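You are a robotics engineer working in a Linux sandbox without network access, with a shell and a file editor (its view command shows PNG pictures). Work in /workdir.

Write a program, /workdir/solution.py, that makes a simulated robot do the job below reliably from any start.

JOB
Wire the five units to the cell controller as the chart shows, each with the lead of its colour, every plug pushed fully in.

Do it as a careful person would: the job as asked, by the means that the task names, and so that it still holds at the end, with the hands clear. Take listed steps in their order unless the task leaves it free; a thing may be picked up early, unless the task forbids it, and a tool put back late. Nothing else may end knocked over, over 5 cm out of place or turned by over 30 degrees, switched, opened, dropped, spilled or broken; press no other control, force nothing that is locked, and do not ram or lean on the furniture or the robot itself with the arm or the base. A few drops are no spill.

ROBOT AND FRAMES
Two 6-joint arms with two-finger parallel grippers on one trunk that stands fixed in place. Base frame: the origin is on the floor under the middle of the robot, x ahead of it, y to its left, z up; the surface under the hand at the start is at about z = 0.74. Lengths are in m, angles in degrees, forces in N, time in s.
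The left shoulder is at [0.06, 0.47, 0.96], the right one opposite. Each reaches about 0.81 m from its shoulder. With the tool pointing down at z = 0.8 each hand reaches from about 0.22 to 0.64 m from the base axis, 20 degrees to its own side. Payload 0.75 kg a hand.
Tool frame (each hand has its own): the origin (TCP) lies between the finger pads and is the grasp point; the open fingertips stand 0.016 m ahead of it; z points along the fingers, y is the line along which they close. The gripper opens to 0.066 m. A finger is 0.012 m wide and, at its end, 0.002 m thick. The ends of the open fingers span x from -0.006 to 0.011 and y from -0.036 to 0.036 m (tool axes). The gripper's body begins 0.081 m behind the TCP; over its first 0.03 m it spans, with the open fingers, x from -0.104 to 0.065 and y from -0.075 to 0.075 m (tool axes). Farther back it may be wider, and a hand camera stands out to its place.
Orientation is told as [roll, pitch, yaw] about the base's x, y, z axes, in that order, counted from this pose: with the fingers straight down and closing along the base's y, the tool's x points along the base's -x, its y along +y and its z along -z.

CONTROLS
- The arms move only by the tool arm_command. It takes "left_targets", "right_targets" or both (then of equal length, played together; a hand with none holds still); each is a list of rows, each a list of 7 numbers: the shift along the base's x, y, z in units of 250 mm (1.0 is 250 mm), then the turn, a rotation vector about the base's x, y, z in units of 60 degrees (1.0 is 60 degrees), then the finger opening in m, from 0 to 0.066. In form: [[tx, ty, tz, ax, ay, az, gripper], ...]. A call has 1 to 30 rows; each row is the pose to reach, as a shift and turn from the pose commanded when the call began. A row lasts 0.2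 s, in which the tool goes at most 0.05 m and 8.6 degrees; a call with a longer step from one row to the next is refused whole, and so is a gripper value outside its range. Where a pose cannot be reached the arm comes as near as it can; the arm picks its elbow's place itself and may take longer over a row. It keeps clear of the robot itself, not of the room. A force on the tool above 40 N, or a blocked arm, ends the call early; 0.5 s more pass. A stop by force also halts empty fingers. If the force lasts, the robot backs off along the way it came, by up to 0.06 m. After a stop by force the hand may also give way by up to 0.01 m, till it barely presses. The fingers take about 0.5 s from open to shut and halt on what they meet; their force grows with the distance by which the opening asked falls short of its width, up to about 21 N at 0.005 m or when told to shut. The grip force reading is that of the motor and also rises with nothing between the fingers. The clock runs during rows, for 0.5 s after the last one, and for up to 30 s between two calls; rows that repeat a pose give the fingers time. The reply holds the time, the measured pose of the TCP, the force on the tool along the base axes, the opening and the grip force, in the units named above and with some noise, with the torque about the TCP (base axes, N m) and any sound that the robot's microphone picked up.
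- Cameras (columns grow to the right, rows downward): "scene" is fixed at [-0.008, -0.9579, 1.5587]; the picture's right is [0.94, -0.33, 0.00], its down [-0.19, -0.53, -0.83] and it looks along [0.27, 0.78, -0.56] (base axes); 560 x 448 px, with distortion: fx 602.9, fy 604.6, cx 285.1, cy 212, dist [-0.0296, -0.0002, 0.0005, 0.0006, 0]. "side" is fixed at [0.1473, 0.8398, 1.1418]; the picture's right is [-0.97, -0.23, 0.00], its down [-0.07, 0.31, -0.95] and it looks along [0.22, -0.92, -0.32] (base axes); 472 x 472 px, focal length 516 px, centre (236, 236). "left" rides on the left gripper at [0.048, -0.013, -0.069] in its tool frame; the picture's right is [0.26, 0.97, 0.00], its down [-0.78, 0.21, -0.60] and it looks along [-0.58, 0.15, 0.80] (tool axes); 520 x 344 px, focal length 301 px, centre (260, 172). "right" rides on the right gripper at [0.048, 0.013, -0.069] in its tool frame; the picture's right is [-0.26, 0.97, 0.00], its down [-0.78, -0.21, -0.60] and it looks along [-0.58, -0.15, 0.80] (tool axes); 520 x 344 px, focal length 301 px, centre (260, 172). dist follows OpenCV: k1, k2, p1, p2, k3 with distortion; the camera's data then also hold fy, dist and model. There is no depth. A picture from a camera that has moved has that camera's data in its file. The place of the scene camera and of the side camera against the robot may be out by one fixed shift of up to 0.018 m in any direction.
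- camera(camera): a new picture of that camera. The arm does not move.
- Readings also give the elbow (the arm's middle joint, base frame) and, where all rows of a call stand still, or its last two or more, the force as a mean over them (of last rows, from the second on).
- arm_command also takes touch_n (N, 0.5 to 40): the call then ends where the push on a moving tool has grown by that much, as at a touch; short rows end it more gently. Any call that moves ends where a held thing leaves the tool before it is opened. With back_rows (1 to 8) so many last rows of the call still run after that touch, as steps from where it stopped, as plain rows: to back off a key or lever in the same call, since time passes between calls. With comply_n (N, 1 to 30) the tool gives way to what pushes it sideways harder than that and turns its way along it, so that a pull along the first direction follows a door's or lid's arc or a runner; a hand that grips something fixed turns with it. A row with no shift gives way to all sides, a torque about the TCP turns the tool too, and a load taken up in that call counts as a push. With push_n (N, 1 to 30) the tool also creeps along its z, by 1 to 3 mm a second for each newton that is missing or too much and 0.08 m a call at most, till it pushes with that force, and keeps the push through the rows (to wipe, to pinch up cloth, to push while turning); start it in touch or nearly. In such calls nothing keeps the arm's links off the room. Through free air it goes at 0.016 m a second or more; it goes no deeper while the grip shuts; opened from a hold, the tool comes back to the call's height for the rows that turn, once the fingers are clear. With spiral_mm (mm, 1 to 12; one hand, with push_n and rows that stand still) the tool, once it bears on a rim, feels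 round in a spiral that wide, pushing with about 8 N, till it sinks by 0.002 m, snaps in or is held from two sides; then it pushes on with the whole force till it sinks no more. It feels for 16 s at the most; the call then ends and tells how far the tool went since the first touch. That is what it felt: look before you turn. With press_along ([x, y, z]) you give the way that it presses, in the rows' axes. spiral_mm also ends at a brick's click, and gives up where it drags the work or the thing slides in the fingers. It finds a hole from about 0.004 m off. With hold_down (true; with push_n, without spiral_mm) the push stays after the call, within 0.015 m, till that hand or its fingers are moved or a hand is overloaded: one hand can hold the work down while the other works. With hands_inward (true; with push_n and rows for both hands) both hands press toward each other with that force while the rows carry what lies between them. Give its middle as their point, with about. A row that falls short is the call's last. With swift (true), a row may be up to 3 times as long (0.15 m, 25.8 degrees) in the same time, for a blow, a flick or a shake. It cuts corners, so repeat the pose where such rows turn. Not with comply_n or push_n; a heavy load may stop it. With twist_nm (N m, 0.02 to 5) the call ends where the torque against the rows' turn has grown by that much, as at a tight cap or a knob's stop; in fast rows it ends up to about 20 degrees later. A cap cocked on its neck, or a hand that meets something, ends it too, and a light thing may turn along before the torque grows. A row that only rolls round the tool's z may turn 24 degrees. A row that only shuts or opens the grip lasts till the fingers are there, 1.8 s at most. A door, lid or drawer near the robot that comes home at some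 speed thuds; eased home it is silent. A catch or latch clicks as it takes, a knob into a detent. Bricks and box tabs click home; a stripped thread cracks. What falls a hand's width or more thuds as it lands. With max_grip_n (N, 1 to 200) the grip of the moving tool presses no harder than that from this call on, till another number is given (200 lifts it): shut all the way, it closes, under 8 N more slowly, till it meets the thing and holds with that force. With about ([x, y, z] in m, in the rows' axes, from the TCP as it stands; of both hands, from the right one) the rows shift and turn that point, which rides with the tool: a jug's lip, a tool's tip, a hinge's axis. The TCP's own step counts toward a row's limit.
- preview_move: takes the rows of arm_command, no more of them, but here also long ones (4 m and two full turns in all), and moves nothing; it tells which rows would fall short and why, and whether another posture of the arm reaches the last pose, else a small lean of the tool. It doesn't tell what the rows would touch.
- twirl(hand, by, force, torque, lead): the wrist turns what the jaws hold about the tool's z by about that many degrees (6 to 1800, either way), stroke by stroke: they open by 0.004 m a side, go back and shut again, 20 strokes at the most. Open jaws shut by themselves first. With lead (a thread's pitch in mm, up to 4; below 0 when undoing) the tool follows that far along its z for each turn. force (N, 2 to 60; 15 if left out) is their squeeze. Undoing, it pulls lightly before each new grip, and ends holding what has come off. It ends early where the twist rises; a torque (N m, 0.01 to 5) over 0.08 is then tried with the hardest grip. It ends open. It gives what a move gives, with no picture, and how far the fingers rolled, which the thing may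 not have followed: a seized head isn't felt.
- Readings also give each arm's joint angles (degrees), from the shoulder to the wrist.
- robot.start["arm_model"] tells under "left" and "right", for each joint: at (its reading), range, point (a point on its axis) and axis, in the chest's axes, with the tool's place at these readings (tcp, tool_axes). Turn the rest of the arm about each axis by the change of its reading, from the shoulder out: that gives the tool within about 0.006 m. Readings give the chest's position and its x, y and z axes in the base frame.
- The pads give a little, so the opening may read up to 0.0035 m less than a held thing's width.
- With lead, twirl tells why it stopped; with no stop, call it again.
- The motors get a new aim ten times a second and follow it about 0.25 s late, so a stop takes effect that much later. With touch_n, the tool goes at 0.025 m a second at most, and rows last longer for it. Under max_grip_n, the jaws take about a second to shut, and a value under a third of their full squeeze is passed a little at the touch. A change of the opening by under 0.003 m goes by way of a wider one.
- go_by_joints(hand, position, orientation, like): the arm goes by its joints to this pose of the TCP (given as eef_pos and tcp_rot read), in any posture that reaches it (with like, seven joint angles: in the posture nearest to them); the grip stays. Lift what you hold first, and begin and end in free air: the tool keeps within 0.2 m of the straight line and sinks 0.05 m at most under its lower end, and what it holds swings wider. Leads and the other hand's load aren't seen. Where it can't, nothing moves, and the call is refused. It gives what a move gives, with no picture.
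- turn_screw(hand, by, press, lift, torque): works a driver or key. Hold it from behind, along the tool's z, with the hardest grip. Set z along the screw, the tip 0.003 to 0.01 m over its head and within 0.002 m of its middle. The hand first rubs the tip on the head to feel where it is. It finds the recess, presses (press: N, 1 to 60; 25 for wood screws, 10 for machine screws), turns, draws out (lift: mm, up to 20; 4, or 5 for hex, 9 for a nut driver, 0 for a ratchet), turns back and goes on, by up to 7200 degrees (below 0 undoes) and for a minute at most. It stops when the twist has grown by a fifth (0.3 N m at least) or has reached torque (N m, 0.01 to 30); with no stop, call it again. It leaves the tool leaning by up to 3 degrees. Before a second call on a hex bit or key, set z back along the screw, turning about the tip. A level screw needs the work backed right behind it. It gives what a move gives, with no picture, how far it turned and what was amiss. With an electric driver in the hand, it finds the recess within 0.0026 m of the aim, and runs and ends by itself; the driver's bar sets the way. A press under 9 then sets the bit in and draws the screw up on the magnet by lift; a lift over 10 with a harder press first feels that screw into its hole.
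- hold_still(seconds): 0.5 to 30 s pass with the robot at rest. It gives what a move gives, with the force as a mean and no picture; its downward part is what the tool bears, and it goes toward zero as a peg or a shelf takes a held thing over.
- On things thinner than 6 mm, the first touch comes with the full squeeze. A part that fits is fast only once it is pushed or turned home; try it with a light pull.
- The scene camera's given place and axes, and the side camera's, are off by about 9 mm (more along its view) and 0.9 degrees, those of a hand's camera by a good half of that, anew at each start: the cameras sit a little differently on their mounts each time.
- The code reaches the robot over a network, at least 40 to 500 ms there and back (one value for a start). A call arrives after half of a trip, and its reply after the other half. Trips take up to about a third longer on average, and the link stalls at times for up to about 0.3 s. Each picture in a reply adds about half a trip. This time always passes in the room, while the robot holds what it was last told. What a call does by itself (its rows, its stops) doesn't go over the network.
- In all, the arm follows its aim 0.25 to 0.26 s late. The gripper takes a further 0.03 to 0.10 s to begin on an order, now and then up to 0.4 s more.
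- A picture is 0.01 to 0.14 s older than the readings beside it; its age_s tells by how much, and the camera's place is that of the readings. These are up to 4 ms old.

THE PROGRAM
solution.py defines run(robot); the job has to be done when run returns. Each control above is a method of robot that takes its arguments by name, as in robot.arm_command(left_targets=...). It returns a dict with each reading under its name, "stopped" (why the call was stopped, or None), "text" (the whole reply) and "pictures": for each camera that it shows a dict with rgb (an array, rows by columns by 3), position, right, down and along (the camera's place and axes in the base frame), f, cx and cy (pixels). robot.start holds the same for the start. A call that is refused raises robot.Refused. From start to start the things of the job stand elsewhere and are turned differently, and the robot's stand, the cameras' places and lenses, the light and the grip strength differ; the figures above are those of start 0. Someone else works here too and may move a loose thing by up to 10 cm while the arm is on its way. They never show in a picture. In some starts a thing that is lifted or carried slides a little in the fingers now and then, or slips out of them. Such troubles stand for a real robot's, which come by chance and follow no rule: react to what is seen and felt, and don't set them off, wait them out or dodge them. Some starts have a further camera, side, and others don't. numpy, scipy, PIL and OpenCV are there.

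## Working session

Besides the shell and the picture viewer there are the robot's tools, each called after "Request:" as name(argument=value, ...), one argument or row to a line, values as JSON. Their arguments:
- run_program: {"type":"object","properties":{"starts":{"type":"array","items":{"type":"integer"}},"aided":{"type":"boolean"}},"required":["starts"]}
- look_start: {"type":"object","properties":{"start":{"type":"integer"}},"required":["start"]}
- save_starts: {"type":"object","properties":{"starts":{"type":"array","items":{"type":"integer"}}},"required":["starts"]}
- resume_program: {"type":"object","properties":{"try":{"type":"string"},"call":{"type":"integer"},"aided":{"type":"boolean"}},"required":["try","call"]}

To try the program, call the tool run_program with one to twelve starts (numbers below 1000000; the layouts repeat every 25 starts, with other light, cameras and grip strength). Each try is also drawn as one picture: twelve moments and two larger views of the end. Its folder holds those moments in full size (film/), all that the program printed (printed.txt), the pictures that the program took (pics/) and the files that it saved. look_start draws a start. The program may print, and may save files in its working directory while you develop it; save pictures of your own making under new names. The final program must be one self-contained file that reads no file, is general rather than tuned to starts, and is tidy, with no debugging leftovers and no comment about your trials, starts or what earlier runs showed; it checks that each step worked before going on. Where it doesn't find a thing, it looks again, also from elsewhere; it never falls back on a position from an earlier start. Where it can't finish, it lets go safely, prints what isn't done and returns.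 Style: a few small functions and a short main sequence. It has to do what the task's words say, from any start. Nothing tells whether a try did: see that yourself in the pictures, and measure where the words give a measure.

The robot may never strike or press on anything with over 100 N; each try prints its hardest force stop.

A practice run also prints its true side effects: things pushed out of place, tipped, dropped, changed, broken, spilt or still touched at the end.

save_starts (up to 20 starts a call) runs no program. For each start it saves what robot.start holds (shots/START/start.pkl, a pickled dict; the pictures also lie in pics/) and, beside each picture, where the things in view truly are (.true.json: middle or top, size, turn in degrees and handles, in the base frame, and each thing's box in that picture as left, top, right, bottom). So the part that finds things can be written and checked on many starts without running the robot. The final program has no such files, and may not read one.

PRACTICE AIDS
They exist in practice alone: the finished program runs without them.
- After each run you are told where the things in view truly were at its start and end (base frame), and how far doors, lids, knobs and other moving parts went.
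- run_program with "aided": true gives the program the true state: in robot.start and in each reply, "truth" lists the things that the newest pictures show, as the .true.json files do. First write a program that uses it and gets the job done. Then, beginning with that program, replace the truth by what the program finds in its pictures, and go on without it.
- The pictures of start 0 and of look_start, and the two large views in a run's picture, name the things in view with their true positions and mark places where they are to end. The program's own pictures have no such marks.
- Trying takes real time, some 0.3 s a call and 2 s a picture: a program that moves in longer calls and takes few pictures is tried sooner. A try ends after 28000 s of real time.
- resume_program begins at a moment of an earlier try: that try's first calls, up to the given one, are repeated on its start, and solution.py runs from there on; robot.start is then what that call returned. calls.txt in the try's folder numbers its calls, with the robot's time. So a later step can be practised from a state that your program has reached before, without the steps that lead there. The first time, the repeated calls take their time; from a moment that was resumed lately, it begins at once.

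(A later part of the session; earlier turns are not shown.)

```bash
cd /workdir && cat src/e_arm.py && cat dev/log.py && cat tools/jobs.py && cat tools/hi.py
```

```text
# ---------------------------------------------------------------- arms

JOINTS = [0, 1, 3, 4, 5, 6]
FINGERS_DOWN = pose(turn=(0, np.pi, 0))
# Half the width of the band in which a joint's friction holds it against its motor.
FRICTION = np.array([0.12, 1.08, 0.3, 0.15, 0.2, 0.03]) * DEG
EASY_JOINTS = np.radians([45, 30, 80, 0, 60, 45])
STIFFNESS = np.array([200, 130, 400, 50, 130, 10])
# An arm's calibration: the bench's x, y, z and yaw, six joint offsets, the hand's shift and turn.
FIRST_GUESS = np.r_[0.52, 0, 0.74, 0, np.zeros(12)]
FIRST_DOUBT = np.r_[0.012, 0.012, 0.003, 3 * DEG, np.array([1, 1, 1, 2.5, 2, 2.5]) * DEG, [0.002] * 3, [0.5 * DEG] * 3]
DRIFT_PER_METRE = np.r_[np.zeros(4), [0.2 * DEG] * 6, [0.002] * 3, [0.5 * DEG] * 3]


class Arm:
    """One arm with its hand camera."""

    def __init__(self, robot, name, sounds):
        start, model = robot.start, robot.start["arm_model"][name]
        self.robot, self.name, self.sounds = robot, name, sounds
        self.side = 1 if name == "left" else -1
        chest = np.array(start["chest position"])
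        self.zero = np.radians(model["at"])[JOINTS]
        self.range = np.radians(model["range"])[JOINTS]
        self.pivots = np.array(model["point"])[JOINTS] + chest
        self.axes = np.array(model["axis"])[JOINTS]
        self.axes /= norm(self.axes, axis=1)[:, None]
        self.rest = pose(model["tcp"] + chest, Rotation.from_matrix(np.transpose(model["tool_axes"])).as_rotvec())
        self.state, self.cover = FIRST_GUESS.copy(), np.diag(FIRST_DOUBT ** 2)
        self.read(start)
        self.command, self.slack = self.chain(self.joints)[0], np.zeros(6)
        self.opening = self.width
        picture = start["pictures"][name]
        self.white = np.median(picture["rgb"][:70, 150:370].reshape(-1, 3), 0)
        self.given_mount = inv(self.command) @ camera_pose(picture)
        self.mount = fit_mount(View(picture, self.white), self.given_mount, self.width)[0]
        self.looked_from, self.held = self.tool(), None

    def chain(self, joints):
        """The tool's pose in the base frame by the arm's model, and its Jacobian."""
        frame, axes, pivots = np.eye(4), [], []
        for axis, pivot, angle in zip(self.axes, self.pivots, joints - self.zero):
            axes.append(frame[:3, :3] @ axis)
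            pivots.append(apply(frame, pivot))
            turn = pose(turn=axis * angle)
            turn[:3, 3] = pivot - turn[:3, :3] @ pivot
            frame = frame @ turn
        frame = frame @ self.rest
        return frame, np.c_[np.cross(axes, frame[:3, 3] - pivots), axes].T

    def solve(self, goal, joints):
        """Joint angles near the given ones at which the model gives this pose; and the miss."""
        weights = np.array([1, 1, 1, 0.2, 0.2, 0.2])
        for _ in range(40):
            frame, jacobian = self.chain(joints)
            miss, jacobian = gap(goal, frame) * weights, jacobian * weights[:, None]
            step = np.linalg.solve(jacobian.T @ jacobian + 1e-4 * np.eye(6), jacobian.T @ miss)
            joints = np.clip(joints + step / max(1, abs(step).max() / 0.3), *self.range.T)
            if norm(miss) < 2e-5:
                break
        return joints, norm(miss)

    def tool(self, state=None):
        """The tool's true pose in the bench frame."""
        x = self.state if state is None else state
        return inv(flat_pose(*x[:4])) @ self.chain(self.joints + x[4:10])[0] @ pose(x[10:13], x[13:])

    def joints_for(self, goal, near):
        x = self.state
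        joints, miss = self.solve(flat_pose(*x[:4]) @ goal @ inv(pose(x[10:13], x[13:])), near + x[4:10])
        return joints - x[4:10], miss

    def strain(self, goal):
        """How awkward a pose is for the arm: stretched, or with a straight wrist. Infinite if out of reach."""
        joints, miss = self.joints_for(goal, EASY_JOINTS)
        elbow, roll, wrist = np.degrees(joints[2:5])
        if miss > 0.001 or elbow < 38 or wrist < 12:
            return np.inf
        return (max(65 - elbow, 0) / 15) ** 2 + (max(30 - wrist, 0) / 10) ** 2 + (roll / 90) ** 4

    def way_round(self, start, end):
        """For a long turn of the wrist, a pose halfway that keeps it within its range; else none."""
        joints = self.joints_for(end, EASY_JOINTS)[0]
        if abs(joints - self.joints)[-1] < 120 * DEG:
            return []
        middle = inv(flat_pose(*self.state[:4])) @ self.chain((joints + self.joints) / 2)[0]
        middle[:3, 3] = (start[:3, 3] + end[:3, 3]) / 2
        return [middle]

    def in_base(self, frame):
        """Where the origin of a pose lies in the base frame."""
        return apply(flat_pose(*self.state[:4]), frame[:3, 3])

    def stretch(self, frame):
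        """A quick estimate of the strain, by the distance from the shoulder."""
        return (max(norm((self.in_base(frame) - self.pivots[1])[:2]) - 0.56, 0) / 0.05) ** 2

    def read(self, reply):
        turn = Rotation.from_euler("xyz", reply[self.name + "_tcp_rot"], degrees=True).as_rotvec()
        reading = pose(reply[self.name + "_eef_pos"], turn) @ FINGERS_DOWN
        self.joints = self.solve(reading, np.radians(reply[self.name + "_joint angles"])[JOINTS])[0]
        self.width, self.force = reply[self.name + "_width"], np.array(reply[self.name + "_force"])

    def call(self, control, **arguments):
        """Use one of the robot's controls, and note what was heard."""
        try:
            reply = control(**arguments)
        except self.robot.Refused as refusal:
            raise Trouble(refusal) from refusal
        self.sounds += str(reply.get("heard") or "").replace(",", " ").split()
        return reply

    def send(self, commands, **options):
        """Play a list of commanded poses; False if the robot stopped early."""
        rows, last = [], self.command
        for command in commands:
            step = gap(command, last)
            parts = int(max(norm(step[:3]) / 0.048, norm(step[3:]) / (8.2 * DEG))) + 1
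            rows += [shifted(last, step * (k + 1) / parts) for k in range(parts)]
            last = command
        while rows:
            batch, rows = rows[:30], rows[30:]
            steps = [gap(row, self.command) / ([0.25] * 3 + [60 * DEG] * 3) for row in batch]
            targets = [[*map(float, step), float(self.opening)] for step in steps]
            reply = self.call(self.robot.arm_command, **{self.name + "_targets": targets}, **options)
            self.read(reply)
            self.command = batch[-1]
            if reply["stopped"]:
                self.command = self.chain(self.joints)[0]
                return False
        return True

    def move(self, *goals, pace=0.025, push=None):
        """Go through these poses on straight lines, leading each joint by its friction.

        In contact, push is the force toward the equipment that the joints are also led by.
        """
        path, last = [self.joints], self.tool()
        for goal in goals:
            step = gap(goal, last)
            parts = int(max(norm(step[:3]) / pace, norm(step[3:]) / (6 * DEG))) + 1
            for k in range(parts):
                path.append(self.joints_for(shifted(last, step * (k + 1) / parts), path[-1])[0])
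            last = goal
        ways = np.clip(np.diff(path, axis=0) * parts / (0.06 * DEG), -1, 1)
        aims = path[1:] + self.slack + ways * FRICTION
        if push:
            aims += push * self.chain(path[-1])[1][0] / STIFFNESS
        done = self.send([self.chain(aim)[0] for aim in aims] + [self.chain(aims[-1])[0]])
        if done and push is None:
            lead, went = aims[-1] - self.joints, self.joints - path[0]
            sliding = (abs(went) > 0.1 * DEG) & (abs(ways[-1]) == 1)
            slack = np.where(sliding, lead - ways[-1] * FRICTION, np.clip(self.slack, lead - FRICTION, lead + FRICTION))
            self.slack = self.slack + (slack - self.slack) * (1 if norm(went) > 8 * DEG else 0.7)
        return done

    def grip(self, opening, force=200):
        self.opening = opening
        self.send([self.command] * 2, max_grip_n=force)

    def view(self):
        """A new picture, with the fingers and what they hold marked as not clear."""
        picture = self.call(self.robot.camera, camera=self.name)["pictures"][self.name]
        self.joints = self.solve(camera_pose(picture) @ inv(self.given_mount), self.joints)[0]
        view = View(picture, self.white)
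        view.camera = self.tool() @ self.mount
        hide_fingers(view, self.mount, self.width)
        if self.held is not None:
            hide_plug(view, self.tool() @ self.held)
        return view

    def show_plugs(self, view):
        """The same picture with only the fingers marked as not clear."""
        view.clear[:] = 1
        hide_fingers(view, self.mount, self.width)
        return view

    def locate(self, view, sockets):
        """Update the calibration by the boxes and these free sockets in a new picture."""
        step = gap(self.tool(), self.looked_from)
        self.cover = self.cover + np.diag(DRIFT_PER_METRE ** 2) * (0.01 + norm(step[:3]) + 0.2 * norm(step[3:]))
        self.state, self.cover = fit_equipment(
            view, lambda x: self.tool(x) @ self.mount, self.state, self.cover, sockets)
        self.looked_from = self.tool()


# ---- development logging (not part of the final program)
import pickle, time, traceback
np.set_printoptions(precision=1, suppress=True, linewidth=200)
U = np.r_[[1000] * 3, [1 / DEG] * 3]
say = print
OUT = open('log.txt', 'w')
def print(*a):
    say(*a, file=OUT, flush=True)
    if not str(a[0]).startswith((' ', '==')): say('[%s]' % LAST.get('call'), *a)
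LOG = {'views': [], 'moves': [], 'events': []}
LAST = {'t': [], 'time': 0}
def six(T): return gap(T, np.eye(4)) * U
def wrap(owner, name, after=None, before=None):
    f = owner[name] if isinstance(owner, dict) else getattr(owner, name)
    def g(*a, **k):
        b = before(*a, **k) if before else None
        r = f(*a, **k)
        if after: after(r, b, *a, **k)
        return r
    owner.__setitem__(name, g) if isinstance(owner, dict) else setattr(owner, name, g)
G = globals()
def _view(v, b, arm):
    v.n = len(LOG['views'])
    LOG['views'].append(dict(n=v.n, arm=arm.name, call=LAST.get('call'), white=arm.white, camera=v.camera, mount=arm.mount, width=arm.width, held=arm.held,
                             focal=v.focal, centre=v.centre, seen=v.seen, plugs=[], state=arm.state, joints=arm.joints, truth=LAST['t']))
wrap(Arm, 'view', _view)
def _locate(r, b, arm, v, *a):
    LOG['views'][v.n].update(camera=v.camera, seen=v.seen, state=arm.state)
    print(' look', v.n, arm.name[0], 'call', LAST.get('call'), 'seen', len(v.seen), 'corr', gap(arm.tool(), arm.tool(b)) * U, 'w %.1f' % (arm.width * 1000))
wrap(Arm, 'locate', _locate, lambda arm, *a: arm.state.copy())
def _track(r, b, view, colour, guess, doubt, *a):
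    kind = 'lying' if doubt is LYING_DOUBT else 'held' if doubt is HELD_DOUBT else 'seated'
    LOG['views'][view.n]['plugs'].append((colour, r[0], r[1], kind, guess))
    t = sorted((t for t in LAST['t'] if t['name'] == colour + ' plug'), key=lambda t: norm(np.array(t['centre'][:2]) - LAST['bench'][:2] - r[0][:2, 3]))
    print('   ' + kind, colour, six(r[0]), 'tip', apply(r[0], (PIN_TIP, 0, 0)) * 1000, '%.2f' % r[1], 'd', six(inv(guess) @ r[0]), *([t[0]['centre'], t[0]['yaw'], t[0]['tilt']] if t else []))
def _tl(r, b, view, colour, guess, reach):
    LAST['quiet'] = False; _track(r, b, view, colour, guess, LYING_DOUBT)
wrap(G, 'track_plug', lambda *a: None if LAST.get('quiet') else _track(*a))
wrap(G, 'track_lying', _tl, lambda *a: LAST.update(quiet=True))
wrap(G, 'twist_of', lambda r, b, v, *a: print('TWIST' if abs(r) > 1 else ' twist', r, v.n, [x[0] for x in a]))
wrap(G, 'lead_order', lambda r, b, *a: print('== order', r))
wrap(G, 'next_job', lambda r, b, cell: print('== job', r[1], r[2], 'loose', *['%s(%d %d %d)' % (i.colour[:3], *six(i.plug)[[0, 1, 5]]) for i in cell.loose]))
wrap(G, 'check_sockets', lambda r, b, cell: print('CHECKED', cell.not_home(), cell.empty(), {k: round(float(v) * 1000, 1) for k, v in cell.depths.items()}))
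def _lying(r, b, view, colour, least):
    LAST['quiet'] = False
    LOG['views'][view.n]['plugs'] += [(colour, p, s, 'survey', None) for p, s in r]
    if r: print('   survey', colour, *['(%d %d %d) %.2f' % (*six(p)[[0, 1, 5]], s) for p, s in r])
wrap(G, 'lying_plugs', _lying, lambda *a: LAST.update(quiet=True))
def _move(r, b, arm, *goals, **k):
    print('     move', arm.name[0], '' if r else 'STOPPED', k.get('push', ''), gap(arm.tool(), goals[-1]) * U, 'q', (arm.joints[2:] / DEG).round(), 'F', arm.force)
    LOG['moves'].append(dict(arm=arm.name, q0=b[0], slack0=b[1], q=arm.joints, cmd=arm.solve(arm.command, arm.joints)[0], goal=arm.joints_for(goals[-1], arm.joints)[0], k=k, ok=r, F=arm.force, T=LAST['T'], n=len(goals)))
wrap(Arm, 'move', _move, lambda arm, *a, **k: (arm.joints, arm.slack))
def _read(r, b, arm, reply):
    LAST['T'] = reply[arm.name + '_ft_torque']; LAST['bench'] = arm.state[:2]; LAST['time'] = reply['t']
    if reply.get('stopped'): print('STOP', reply['stopped'])
    for k in reply:
        if 'sound' in k or 'heard' in k: print(' SOUND', k, reply[k]) if reply[k] == 'snap' else print('SOUND', reply[k])
wrap(Arm, 'read', _read)
def _grip(r, b, arm, o, f=''): print('     grip', o, f, 'w %.1f' % (arm.width * 1000))
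wrap(Arm, 'grip', _grip)
def _say(name):
    def b(*a, **k):
        print('==', name, 't=%.0f' % LAST['time'], 'call', LAST.get('call'), *[x.name if isinstance(x, Arm) else (x.colour, six(x.plug)[[0, 1, 5]].round().tolist()) if isinstance(x, Loose) else six(x) if isinstance(x, np.ndarray) and x.shape == (4, 4) else round(x / DEG) if isinstance(x, float) else x for x in a if not isinstance(x, (Cell, np.ndarray)) or np.shape(x) == (4, 4)])
    if name in G: wrap(G, name, None, b)
for _n in ('pick', 'plug_in', 'set_down', 'next_job', 'enter', 'push_home', 'recover', 'push_again', 'check_sockets', 'put_aside', 'read_chart', 'pull_back', 'draw_out', 'first_fit', 'find_links'): _say(_n)
_tb = recover
def recover(cell):
    print('   ' + traceback.format_exc()[-600:].replace('\n', '\n   ')); _tb(cell)
_run = run
def run(robot):
    LAST['call'] = 0
    class Spy:
        start = robot.start; Refused = robot.Refused
        def __getattr__(self, name):
            def f(**k):
                r = getattr(robot, name)(**k); LAST['call'] += 1
                if name == 'camera':
                    LAST['t'] = r.get('truth') or []
                    if r.get('heard'): print('SOUND in camera', r['heard'])
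                return r
            return f
    t0 = time.time()
    try: _run(Spy())
    finally:
        pickle.dump(LOG, open('log.pkl', 'wb')); OUT.close(); say('sim s', round(LAST['time']), 'calls', LAST['call'], 'real s', round(time.time() - t0), 'cpu', round(time.process_time()))
import sys,re
for r in sys.argv[1:]:
    out=[]
    for l in open('runs/'+r.replace('_','_start')+'/log.txt'):
        if l.startswith('== order'): out.append('ORDER '+' '.join(re.findall(r"'(\w\w\w)",l)))
        elif l.startswith('TWIST'): out.append(l.strip())
        elif l.startswith('== job'):
            m=re.match(r'== job (.*?) (None|[-\d.e]+) ',l); job=m[1]+('' if m[2]=='None' else '@%d'%(float(m[2])*1000))
        elif l.startswith('== pick'):
            m=re.search(r"call (\d+) (\w)\w+ \('(\w\w\w)\w*', \[(.*?), (.*?),",l); out.append('c%s %s %s(%d,%d)>%s'%(m[1],m[2],m[3],float(m[4]),float(m[5]),job))
        elif l.startswith('== set_down'):
            v=re.search(r'\[(.*?)\]',l)[1].split(); out[-1]+='=(%d,%d)'%(float(v[0]),float(v[1]))
        elif l.startswith('Trying'): out.append('!'+l[14:].strip()[4:])
        elif l.startswith('SOUND'): out.append(l.strip())
    print(r,' | '.join(out),'\n')
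# usage: hi.py run [from to]: the high views as plans, one per job
exec(open('tools/or.py').read().split("if __name__=='__main__':\n    ims")[0].replace("'__main__'","'x'"))
log=loadlog('runs/'+sys.argv[1]); a,b=(list(map(int,sys.argv[2:4]))+[0,9999])[:2] if len(sys.argv)>2 else (0,9999)
groups=[[]]
for e in log['views']:
    if e['camera'][2,3]>.3 and a<=e['call']<=b: groups[-1].append(e['n'])
    elif groups[-1]: groups.append([])
groups=[g for g in groups if g and g[0]>8][:18]
mont([ortho(log,g,.0016) for g in groups],'view/a.png',3,1,['%d c%d'%(g[0],log['views'][g[0]]['call']) for g in groups])
```

```bash
cd /workdir && cat src/c_plug.py && python tools/jobs.py 022_162 022_152 022_154
```

```text
# ---------------------------------------------------------------- plugs

# Rolls and dips (degrees) at which a plug may rest on the table.
SLANTS = [(15, 0), (-15, 0), (35, 0), (-35, 0)] + [(roll, dip) for dip in (22, 40, 58) for roll in (0, 30, -30)]


def plug_outline(view, frame):
    """Points on a plug's outline as the camera sees it, their outward normals and weights."""
    hulls = [cv2.convexHull(np.float32(view.pixels(part, frame)), returnPoints=False)[:, 0] for part in PLUG_PARTS]
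    points, normals = [], []
    for index, part in enumerate(PLUG_PARTS):
        corners = part[np.r_[hulls[index], hulls[index][0]]]
        pixels = view.pixels(corners, frame)
        lengths = np.r_[0, np.cumsum(norm(np.diff(pixels, axis=0), axis=1))]
        other = np.float32(view.pixels(PLUG_PARTS[1 - index][hulls[1 - index]], frame))
        for length in np.linspace(0, lengths[-1], (64, 24)[index], endpoint=False):
            k = np.searchsorted(lengths, length, "right") - 1
            share = (length - lengths[k]) / (lengths[k + 1] - lengths[k])
            along = (pixels[k + 1] - pixels[k]) / (lengths[k + 1] - lengths[k])
            point = corners[k] + share * (corners[k + 1] - corners[k])
            covered = cv2.pointPolygonTest(other, tuple(map(float, view.pixels(point, frame))), True) > -1
            if not covered and point[0] > BOOT_END + 0.001:
                points.append(point)
                normals.append((along[1], -along[0]))
    points = np.array(points)
    return points, np.array(normals), np.where(points[:, 0] < PLUG_REAR, 0.5, 1.0)


def hide_plug(view, plug):
    for part in PLUG_PARTS:
        paint(view.clear, view.pixels(apply(plug, part)), 0, 3)


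def fit_plug(view, colour, guess, doubt):
    """A plug's pose from its outline near a guess, and the share of the outline that fits.

    doubt tells how far the guess may be off, along and about the plug's own axes.
    """
    size = BLACK_SIZE if colour == "black" else np.eye(4)

    def frame_of(x):
        return inv(view.camera) @ guess @ pose(x[:3], x[3:]) @ size

    state, _, fit = fit_edges(
        view, view.tone(colour), lambda frame: plug_outline(view, frame), frame_of,
        np.zeros(6), np.zeros(6), np.diag(np.square(doubt)), (4, 3, 2, 2))
    return guess @ pose(state[:3], state[3:]), fit.sum() / max(len(fit), 30)


def track_plug(view, colour, guess, doubt, spread):
    """As fit_plug, but it also searches within spread, in case the plug has moved."""
    frame = inv(view.camera) @ guess
    points, outward, _ = plug_outline(view, frame)
    step = np.clip(0.0012 * view.focal / norm(frame[:3, 3]), 2, 4)
    image = cv2.GaussianBlur(view.tone(colour), (0, 0), step / 2)
    x = best_guess(lambda x: contrast(view, image, points, outward, frame @ pose(x[:3], x[3:]), step),
                   np.zeros(6), spread, count=250)[0]
    near, far = (fit_plug(view, colour, start, doubt) for start in (guess, guess @ pose(x[:3], x[3:])))
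    return far if far[1] > near[1] + 0.06 else near


def without_others(view, colour):
    """The same picture with the other coloured leads marked as not clear."""
    view = copy(view)
    view.clear = view.clear * (cv2.dilate(view.covered(colour), np.ones((3, 3))) < 0.5)
    return view


def resting(plug, roll, dip):
    """The pose of a plug at this place that touches the table, rolled about its pin and nose down by dip."""
    plug = levelled(plug) @ pose(turn=(0, dip, 0)) @ pose(turn=(roll, 0, 0))
    corners = np.vstack([block([PLUG_REAR, PLUG_FRONT], *[[-PLUG_HALF, PLUG_HALF]] * 2), circle(PIN_TIP, 0.002)])
    return shifted(plug, (0, 0, -apply(plug, corners)[:, 2].min()))


def track_lying(view, colour, guess, reach):
    """As track_plug, for a plug on the table: its lead may hold it aslant, and other leads may cross it."""
    view = without_others(view, colour)
    spread = (reach, reach, 0, 0, 0, 20 * reach)
    best = track_plug(view, colour, levelled(guess), LYING_DOUBT, spread)
    for roll, dip in np.radians(SLANTS):
        if best[1] < (0.62 if dip else 0.75):
            plug = track_plug(view, colour, resting(guess, roll, dip), LYING_DOUBT, spread)[0]
            plug, fit = fit_plug(view, colour, plug, TILTED_DOUBT)
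            best = max(best, (plug, fit - (0.12 if dip else 0.05)), key=lambda item: item[1])
    return best


def leads_at(view, colour, plug, points):
    """How much another lead shows at each of these points of a plug's frame."""
    return sample(view.others(colour) * cv2.erode(view.clear, np.ones((7, 7))), view.pixels(apply(plug, points)))


def follow_lead(view, colour, plug, count):
    """Poses every 6 mm along a lying plug's lead, heading toward the plug, and how plainly it shows at each."""
    image = np.maximum(view.likeness(colour) * view.clear, 0.4 * np.maximum(view.covered(colour), 1 - view.clear))
    point, heading, frames, scores = apply(plug, (PLUG_REAR, 0, -0.003)), yaw_of(plug), [], []
    for index in range(count):
        turns = np.radians(np.arange(-40, 41, 5) if index else [0])
        ways = -np.c_[np.cos(heading + turns), np.sin(heading + turns), 0 * turns]
        along = sample(image, view.pixels(point + ways[:, None] * np.arange(0.004, 0.017, 0.002)[:, None])).mean(1)
        best = (along - 0.3 * turns ** 2).argmax()
        if along[best] < 0.3 or point[0] > -0.012:
            break
        point, heading = point + 0.006 * ways[best], heading + turns[best]
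        frames.append(flat_pose(*point[:2], PLUG_HALF, heading))
        scores.append(along[best])
    return frames, scores


def twist_of(view, *leads):
    """The half turns that two lying leads, each given as (colour, plug), make about each other.

    Each crossing counts 1 or -1, by the way in which the upper lead passes over the lower.
    """
    paths = [np.array([spot[:3, 3] for spot in (plug, *follow_lead(view, colour, plug, 74)[0])]) - (0, 0, 0.003)
             for colour, plug in leads]
    colours = np.array([np.median(sample(view.rgb, view.pixels(path)), 0) for path in paths])
    twist = 0
    for (a, b), (c, d) in product(*map(pairwise, paths)):
        turn = np.cross(b - a, d - c)[2]
        shares = np.cross(c - a, [d - c, b - a])[:, 2] / (turn + 1e-12)
        if shares.min() >= 0 and shares.max() < 1:
            misses = norm(sample(view.rgb, view.pixels([a + shares[0] * (b - a)])) - colours, axis=1)
            twist += np.sign(turn * (misses[1] - misses[0]))
    return twist


def end_for_end(plug):
    return plug @ flat_pose(PLUG_FRONT + PLUG_REAR, 0, 0, np.pi)


def right_way_round(view, colour, plug):
    """Whether a lying plug's lead leaves it at the rear, as far as the picture tells."""
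    rear, front = (sum(follow_lead(view, colour, way, 6)[1]) for way in (plug, end_for_end(plug)))
    return front < rear + 1.4


def lying_plugs(view, colour, least):
    """The plugs of a colour that lie on the table in this view and score more than least, as (pose, score)."""
    signs = (np.maximum(2 * view.likeness(colour), 1.2 * view.covered(colour)) - 1) * view.clear
    xs, ys, eye = np.arange(-0.4, 0.05, MM), np.arange(-0.56, 0.56, MM), view.camera[:3, 3]
    ground = view.matrix() @ np.array([[0, MM, xs[0]], [MM, 0, ys[0]], [0, 0, PLUG_HALF], [0, 0, 1]])
    plan = cv2.warpPerspective(signs, ground, (len(ys), len(xs)), flags=cv2.WARP_INVERSE_MAP | cv2.INTER_LINEAR)
    plan[eye[0] + (xs - eye[0]) * eye[2] / (eye[2] - PLUG_HALF) > -0.003] = 0
    blobs = cv2.blur(plan, (11, 11)) - 0.7 * np.maximum(cv2.blur(plan, (61, 61)) + 0.3, 0)
    blobs[-50:] = blobs[:50] = blobs[:, -50:] = blobs[:, :50] = -1
    plugs = []
    for _ in range(4):
        row, column = np.unravel_index(blobs.argmax(), blobs.shape)
        if blobs[row, column] < least:
            break
        patch = plan[row - 50:row + 51, column - 50:column + 51]
        plug, score = match_plug(view, patch, np.array([xs[row], ys[column], PLUG_HALF]))
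        cv2.circle(blobs, (int(column), int(row)), 14, -1, -1)
        whole = sample(view.clear, view.pixels(apply(plug, block([-0.03, -0.015, 0, 0.018], [-0.01, 0, 0.01], [0]))))
        if score > least and whole.mean() > 0.8 and all(norm(gap(plug, other)[:3]) > 0.013 for other, _ in plugs):
            plug = plug if right_way_round(view, colour, plug) else end_for_end(plug)
            plug, fit = track_plug(without_others(view, colour), colour, plug, FAR_DOUBT, (0.006, 0, 0, 0, 0, 0))
            plugs.append((levelled(plug), min(score, fit - 0.08)))
    return [(plug, score) for plug, score in plugs if score > least]


def levelled(plug):
    return flat_pose(*plug[:2, 3], PLUG_HALF, yaw_of(plug))


def dip_of(plug):
    return np.arcsin(-plug[2, 0])


def upright(plug):
    """A lying plug's pose as the fingers take it: not rolled, and level unless it hangs nose down."""
    frame = shifted(levelled(plug), (0, 0, max(plug[2, 3] - PLUG_HALF - 0.001, 0)))
    return frame @ pose(turn=(0, dip_of(plug) * (dip_of(plug) > 15 * DEG), 0))


def match_plug(view, patch, middle):
    """The best pose of a plug in a patch of a plan view of the table, and its score."""
    eye, best = view.camera[:3, 3], (None, -np.inf)
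    lead = np.vstack([circle(BOOT_END, 0.002), circle(BOOT_END - 0.008, 0.002)])
    for yaw in np.arange(0, 360, 7.5) * DEG:
        shape = np.zeros((71, 71), np.float32)
        for part in (*PLUG_PARTS, lead):
            rays = apply(flat_pose(*middle, yaw), part) - eye
            flat = eye + rays * (middle[2] - eye[2]) / rays[:, 2:] - middle
            paint(shape, flat[:, 1::-1] / MM + 35, 1)
        rim = cv2.dilate(shape, np.ones((9, 9))) - shape
        scores = cv2.matchTemplate(patch, (shape - 0.3 * rim) / (shape + 0.3 * rim).sum(), cv2.TM_CCORR)
        if scores.max() > best[1]:
            row, column = np.unravel_index(scores.argmax(), scores.shape)
            best = flat_pose(*middle + np.array([row - 15, column - 15, 0]) * MM, yaw), scores.max()
    return best


def lead_points(view, colour):
    """Points on the table, in front of the equipment, that have a lead's colour."""
    points = block(np.arange(-0.35, -0.01, 0.003), np.arange(-0.45, 0.45, 0.003), [0.003])
    pixels = view.pixels(points).reshape(-1, 300, 2)
    return points[sample(view.likeness(colour) * view.clear, pixels).ravel() > 0.4]
022_162 TWIST 2.0 17 ['black', 'yellow'] | c44 r yel(-54,-147)>STOP@-14 | !yellow plug could not be gripped | c63 r yel(-53,-148)>STOP@-14=(-119,-37) | c88 r bla(-33,-49)>HORN@0=(-155,-3) | ORDER red yel gre bla blu | c112 l blu(-38,324)>DOOR@323=(-150,183) | c133 l red(-77,146)>SUPPLY | c174 l red(-48,87)>24 V | c207 l yel(-118,-36)>STOP@84=(-150,99) | c234 r bla(-145,4)>HORN@-84=(-130,-85) | c257 l bla(-54,18)>OUT@1000 | c289 r yel(-69,-209)>IN@2000 | c320 l yel(-146,93)>STOP | c361 r gre(-68,-317)>OUT@3000 | c390 r gre(-99,-380)>LAMP | c420 r bla(-127,-86)>HORN | c454 l blu(-147,183)>DOOR@15 | !blue plug could not be gripped | c470 l blu(-147,182)>DOOR@15=(-150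,1) | !blue plug was out of reach | !blue plug was out of reach | c522 l blu(-101,271)>IN@1000 | SOUND pop | !blue plug was out of reach | c588 l yel(-85,33)>IN@2000 | c626 r blu(-119,51)>DOOR | !blue plug is not where it was | !blue plug had to be moved by its lead | c647 r blu(-105,76)>DOOR | !arm was stopped on its way | c669 r blu(-56,-68)>DOOR 

022_152 TWIST 2.0 15 ['blue', 'red'] | TWIST 2.0 16 ['red', 'black'] | c44 l red(-99,194)>SUPPLY@281=(-115,294) | c67 l blu(-138,246)>DOOR@331=(-189,287) | c90 l bla(-61,49)>OUT@1000=(-208,121) | c114 l red(-139,120)>24 V@158=(-155,169) | ORDER yel gre bla blu red | c136 l red(-152,169)>24 V | c177 r bla(-68,-18)>HORN@-84=(-90,-85) | c200 l bla(-194,124)>OUT@1000 | !black plug could not be gripped | c214 l bla(-194,126)>OUT@1000 | !black plug lies the other way round | c217 l bla(-193,124)>OUT@1000 | !black plug could not be gripped | !black lead is out of reach | c236 l bla(-193,128)>OUT@1000 | c271 r yel(-89,-146)>STOP@84=(-170,85) | c293 r yel(-90,-212)>IN@2000 | c323 l yel(-169,87)>STOP | c362 r gre(-123,-301)>OUT@3000 | c401 r gre(-105,-368)>LAMP | c430 r bla(-86,-84)>HORN | c462 l blu(-185,287)>DOOR@15=(-210,1) | c487 l blu(-161,317)>IN@1000 | c518 r blu(-208,1)>DOOR | c567 l red(-122,252)>SUPPLY 

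022_154 TWIST -2.0 18 ['yellow', 'green'] | c44 r yel(-78,-189)>IN@2000=(-132,-264) | c67 r gre(-40,-264)>OUT@3000=(-174,-289) | ORDER yel gre bla blu red | c88 r bla(-89,-10)>OUT@1000 | c120 l red(-71,101)>24 V | c153 r yel(-90,-120)>STOP@84=(-210,57) | c175 r yel(-134,-276)>IN@2000 | c208 l blu(-67,230)>DOOR@230=(-190,174) | c230 l yel(-209,56)>STOP | c261 r gre(-162,-279)>OUT@3000 | c298 r gre(-69,-328)>LAMP | c328 r bla(-97,-80)>HORN | c363 l blu(-178,186)>DOOR@15=(-210,1) | c387 l blu(-108,303)>IN@1000 | c418 r blu(-184,29)>DOOR=(-210,-85) | c439 r blu(-231,-79)>DOOR | c477 l red(-56,165)>SUPPLY 
```

```bash
cd /workdir && cat runs/022_start162/printed.txt | tail -30; grep -v '^     ' runs/022_start162/log.txt | tail -60 | cut -c1-220
```

```text
[38] TWIST 2.0 17 ['black', 'yellow']
[56] Trying again: the yellow plug could not be gripped
[466] Trying again: the blue plug could not be gripped
[508] Trying again: the blue plug was out of reach
[520] Trying again: the blue plug was out of reach
[558] SOUND pop
[561] Trying again: the blue plug was out of reach
[570] CHECKED 0 ['IN 2', 'DOOR'] {'SUPPLY': 9.8, '24 V': 10.0, 'OUT 1': 10.0, 'IN 2': 10.0, 'STOP': 8.3, 'OUT 3': 9.1, 'LAMP': 9.7, 'HORN': 10.0, 'IN 1': 9.7}
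[632] Trying again: the blue plug is not where it was
[645] Trying again: the blue plug had to be moved by its lead
[661] STOP stopped in row 12 (right hand): the held thing left the tool; the commanded pose is now the measured one
[661] Trying again: the arm was stopped on its way
[707] CHECKED 0 [] {'SUPPLY': 9.9, '24 V': 9.9, 'OUT 1': 10.0, 'IN 2': 3.2, 'STOP': 8.1, 'OUT 3': 9.1, 'LAMP': 9.8, 'HORN': 10.0, 'IN 1': 10.0, 'DOOR': 9.6}
[729] CHECKED 0 [] {'SUPPLY': 10.0, '24 V': 9.8, 'OUT 1': 10.0, 'IN 2': 5.4, 'STOP': 8.2, 'OUT 3': 9.0, 'LAMP': 9.8, 'HORN': 10.0, 'IN 1': 10.0, 'DOOR': 9.7}
[750] CHECKED 0 [] {'SUPPLY': 9.8, '24 V': 9.9, 'OUT 1': 10.0, 'IN 2': 5.3, 'STOP': 7.7, 'OUT 3': 9.2, 'LAMP': 10.0, 'HORN': 10.0, 'IN 1': 10.0, 'DOOR': 9.6}
[750] Not done: no plug is fully in at IN 2
sim s 1308 calls 751 real s 2380 cpu 224
   held blue [ -21.3 -199.8   42.3   -0.3    0.4    0.2] tip [   2.7 -199.8   42.2] 0.88 d [-0.4  0.1  0.3 -0.3  0.3 -0. ]
== push_home t=1188 call 691 right DOOR 0
 SOUND heard snap
== check_sockets t=1197 call 697
 look 183 l call 700 seen 0 corr [ 0.1  0.4 -0.1  0.1 -0.  -0. ] w 65.9
   seated red [-14.1 320.2  41.8  12.3   1.1   0.8] tip [  9.9 320.6  41.4] 0.94 d [-0.1  0.3  0.   2.3  1.2  0.7]
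   seated yellow [-15.8 213.6  41.1  11.9   0.3   5. ] tip [  8.1 215.7  41.2] 0.82 d [-1.8 -1.5 -0.3  1.9  0.8  5. ]
 look 184 l call 702 seen 1 corr [-0.2 -1.5 -0.5 -0.   0.   0.3] w 65.9
   seated red [-14.1 124.9  41.6   0.4   1.2  -0.7] tip [  9.9 124.6  41.1] 0.94 d [-0.1 -0.1 -0.1  0.4  1.2 -0.7]
   seated blue [-13.8  74.9  41.7   5.1   0.8  -0.7] tip [10.2 74.7 41.3] 0.85 d [ 0.2 -0.1 -0.   5.1  0.8 -0.7]
   seated yellow [-20.7  22.1  43.1   1.4   2.7   4.6] tip [ 3.2 24.  42. ] 0.79 d [-6.7 -2.9  1.4  1.4  2.7  4.6]
 look 185 r call 705 seen 1 corr [ 0.8  0.7 -0.6  0.1  0.2 -0.5] w 66.0
   seated black [-13.9 -25.1  41.6 -11.5   0.5   1. ] tip [ 10.1 -24.7  41.4] 0.86 d [ 0.1 -0.1 -0.1 -1.5  0.4  1. ]
   seated green [ -14.9 -124.9   41.6    6.2    0.6    2.3] tip [   9.1 -123.9   41.4] 0.84 d [-0.9  0.1 -0.1  6.2  0.6  2.3]
 look 186 r call 707 seen 1 corr [ 0.6  0.2 -0.3 -0.   0.  -0.1] w 66.0
   seated green [ -14.1 -274.9   41.5   -0.3    1.5   -1.2] tip [   9.8 -275.4   40.9] 0.87 d [-0.1  0.1 -0.2 -0.3  1.5 -1.2]
   seated black [ -13.  -349.9   41.6   -6.3    0.4   -0.3] tip [  11.  -350.    41.5] 0.95 d [ 1.   0.1 -0.   3.7  0.4 -0.2]
   seated blue [ -14.4 -199.6   41.6   -1.2    1.    -1. ] tip [   9.6 -200.1   41.2] 0.96 d [-0.4  0.4 -0.1 -1.2  1.  -1. ]
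CHECKED 0 [] {'SUPPLY': 9.9, '24 V': 9.9, 'OUT 1': 10.0, 'IN 2': 3.2, 'STOP': 8.1, 'OUT 3': 9.1, 'LAMP': 9.8, 'HORN': 10.0, 'IN 1': 10.0, 'DOOR': 9.6}
== push_again t=1219 call 707 IN 2
 look 187 l call 710 seen 0 corr [0. 0. 0. 0. 0. 0.] w 26.1
   seated yellow [-19.4  23.8  41.3  11.5   0.8  -1.9] tip [ 4.6 23.  40.9] 0.18 d [-5.4 -1.2 -0.4 11.5  0.8 -1.9]
== push_home t=1235 call 715 left IN 2 0
== check_sockets t=1242 call 720
 look 188 l call 722 seen 0 corr [ 0.3  0.5 -0.   0.1  0.  -0. ] w 66.0
   seated red [-13.9 320.2  41.7  12.5   1.    1.1] tip [ 10.1 320.7  41.4] 0.94 d [ 0.1  0.2 -0.   2.5  1.1  1. ]
   seated yellow [-15.7 213.9  41.2  13.4  -0.2   5.3] tip [  8.2 216.1  41.5] 0.80 d [-1.7 -1.2 -0.3  3.4  0.3  5.3]
 look 189 l call 724 seen 1 corr [-0.2 -0.9  0.2  0.   0.   0.1] w 66.0
   seated red [-14.1 124.6  41.6  -0.9   1.2  -1. ] tip [  9.8 124.2  41.2] 0.92 d [-0.1 -0.4 -0.1 -0.9  1.2 -1. ]
   seated blue [-13.7  74.8  41.7   5.    1.   -0.7] tip [10.2 74.5 41.3] 0.89 d [ 0.3 -0.2  0.   5.   1.  -0.7]
   seated yellow [-18.6  25.2  41.5   4.1   1.6  -1.4] tip [ 5.4 24.7 40.8] 0.92 d [-4.6  0.2 -0.2  4.1  1.6 -1.4]
 look 190 r call 727 seen 1 corr [-0.3  0.2  0.2  0.   0.  -0. ] w 66.0
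   seated black [-13.9 -25.   41.7 -10.3   0.8   0.7] tip [ 10.1 -24.7  41.3] 0.88 d [ 0.1  0.  -0.  -0.3  0.7  0.8]
   seated green [ -14.9 -124.8   41.7    6.2    0.6    2.3] tip [   9.  -123.9   41.5] 0.82 d [-0.9  0.2 -0.   6.2  0.6  2.3]
 look 191 r call 729 seen 1 corr [ 0.2 -0.2 -0.1 -0.1  0.  -0. ] w 66.0
   seated green [ -14.2 -274.9   41.5    0.2    1.2   -1. ] tip [   9.8 -275.3   41. ] 0.81 d [-0.2  0.1 -0.2  0.2  1.2 -1. ]
   seated black [ -12.9 -349.9   41.7   -6.4    0.4   -0.1] tip [  11.1 -350.    41.5] 0.94 d [ 1.1  0.1 -0.   3.6  0.4 -0.1]
   seated blue [ -14.3 -199.6   41.6   -1.5    1.1   -1.1] tip [   9.7 -200.    41.1] 0.96 d [-0.3  0.4 -0.1 -1.5  1.1 -1.1]
CHECKED 0 [] {'SUPPLY': 10.0, '24 V': 9.8, 'OUT 1': 10.0, 'IN 2': 5.4, 'STOP': 8.2, 'OUT 3': 9.0, 'LAMP': 9.8, 'HORN': 10.0, 'IN 1': 10.0, 'DOOR': 9.7}
== push_again t=1261 call 729 IN 2
 look 192 l call 732 seen 1 corr [-0.1  0.5  0.1 -0.   0.1  0. ] w 25.8
   seated yellow [-18.3  26.   41.6   0.7   2.2  -1.5] tip [ 5.6 25.3 40.6] 0.96 d [-4.3  1.  -0.1  0.7  2.2 -1.5]
== push_home t=1277 call 736 left IN 2 0
== check_sockets t=1284 call 741
 look 193 l call 743 seen 0 corr [ 0.1  0.1  0.  -0.  -0.  -0.1] w 66.2
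   seated red [-14.2 320.1  41.7  12.7   0.8   1. ] tip [  9.8 320.6  41.4] 0.95 d [-0.2  0.1 -0.   2.7  0.9  0.9]
   seated yellow [-16.2 213.7  41.2  11.6  -0.1   4.5] tip [  7.7 215.6  41.5] 0.78 d [-2.2 -1.4 -0.3  1.6  0.3  4.5]
 look 194 l call 745 seen 1 corr [-0.3 -0.6  0.1  0.   0.   0.1] w 66.2
   seated red [-14.1 124.7  41.6  -0.8   1.2  -0.9] tip [  9.9 124.3  41.1] 0.93 d [-0.1 -0.3 -0.1 -0.8  1.2 -0.9]
   seated blue [-13.9  74.7  41.7   4.3   0.8  -0.5] tip [10.1 74.5 41.4] 0.84 d [ 0.1 -0.3  0.   4.3  0.8 -0.5]
   seated yellow [-18.7  25.   41.6   3.2   1.3  -0.7] tip [ 5.3 24.7 41.1] 0.96 d [-4.7 -0.  -0.1  3.2  1.3 -0.7]
 look 195 r call 748 seen 1 corr [-0.1 -0.   0.2  0.   0.   0. ] w 66.0
   seated black [-13.9 -25.   41.7  -9.6   0.7   0.7] tip [ 10.1 -24.8  41.3] 0.88 d [ 0.1  0.  -0.   0.4  0.7  0.7]
   seated green [ -14.8 -124.9   41.6    4.9    0.8    2.3] tip [   9.2 -123.9   41.4] 0.83 d [-0.8  0.1 -0.1  4.9  0.8  2.3]
 look 196 r call 750 seen 1 corr [ 0.2  0.  -0.  -0.   0.  -0. ] w 66.0
   seated green [ -14.  -274.8   41.5   -0.5    1.5   -1.3] tip [  10.  -275.4   40.9] 0.85 d [-0.   0.2 -0.2 -0.5  1.5 -1.3]
   seated black [ -12.9 -349.9   41.6   -6.8    0.4   -0.2] tip [  11.1 -350.    41.5] 0.97 d [ 1.1  0.1 -0.   3.2  0.4 -0.1]
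   seated blue [ -14.4 -199.5   41.6   -1.4    1.1   -1.1] tip [   9.6 -200.    41.1] 0.96 d [-0.4  0.5 -0.1 -1.4  1.1 -1.1]
CHECKED 0 [] {'SUPPLY': 9.8, '24 V': 9.9, 'OUT 1': 10.0, 'IN 2': 5.3, 'STOP': 7.7, 'OUT 3': 9.2, 'LAMP': 10.0, 'HORN': 10.0, 'IN 1': 10.0, 'DOOR': 9.6}
Not done: no plug is fully in at IN 2
```

```bash
cd /workdir && ls tools dev runs | head -150; cat tools/build.sh; cat tools/ed.py
```

```text
dev:
collect.py
fix.py
log.py
short.py
t1.py

runs:
003_start0
004_start0
005_start0
005_start1
005_start2
006_start0
007_start0
008_start0
009_start0
010_start0
011_start1
011_start11
011_start16
011_start17
011_start2
011_start20
011_start23
011_start5
012_start16
012_start17
012_start20
012_start5
013_start0
013_start16
013_start20
013_start5
014_start0
014_start16
014_start20
014_start5
015_start0
015_start15
015_start5
015_start6
016_start101
016_start102
016_start103
016_start108
016_start110
016_start111
016_start112
016_start117
017_start102
017_start108
017_start112
017_start117
017_start118
017_start121
017_start122
017_start123
018_start127
018_start128
018_start129
018_start132
018_start133
018_start134
018_start138
018_start139
018_start141
018_start144
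018_start145
018_start149
019_start123
019_start127
019_start128
019_start129
019_start133
019_start138
019_start139
019_start149
020_start123
020_start127
020_start128
020_start129
020_start133
020_start138
020_start139
020_start149
021_start127
021_start129
021_start138
021_start149
022_start151
022_start152
022_start153
022_start154
022_start160
022_start161
022_start162
022_start163
022_start164
022_start167
022_start173
022_start174

tools:
ba0.py
ba1.py
ba2.py
bs.py
build.sh
c1.py
c2.py
cal.py
cr.py
d1.py
dp.py
ed.py
en.py
err.py
f1.py
f2.py
fing.py
fing2.py
fing3.py
h1.py
hi.py
j.py
j2.py
jobs.py
k1.py
k2.py
k3.py
k4.py
k5.py
k6.py
k7.py
kin.py
lay.py
lg.sh
lib.py
lk.py
lk2.py
lk3.py
lk4.py
mont.py
or.py
ortho.py
ov.py
p1.py
p2.py
pics.py
#!/bin/bash
# usage: build.sh [extra files]
cd /workdir; cat src/[a-y]_*.py "$@" > solution.py; python -m py_compile solution.py && wc -l solution.py
def edit(p,*pairs):
    s=open(p).read()
    for a,b in pairs:
        assert s.count(a)==1,(p,a,s.count(a))
        s=s.replace(a,b)
    open(p,'w').write(s)
```

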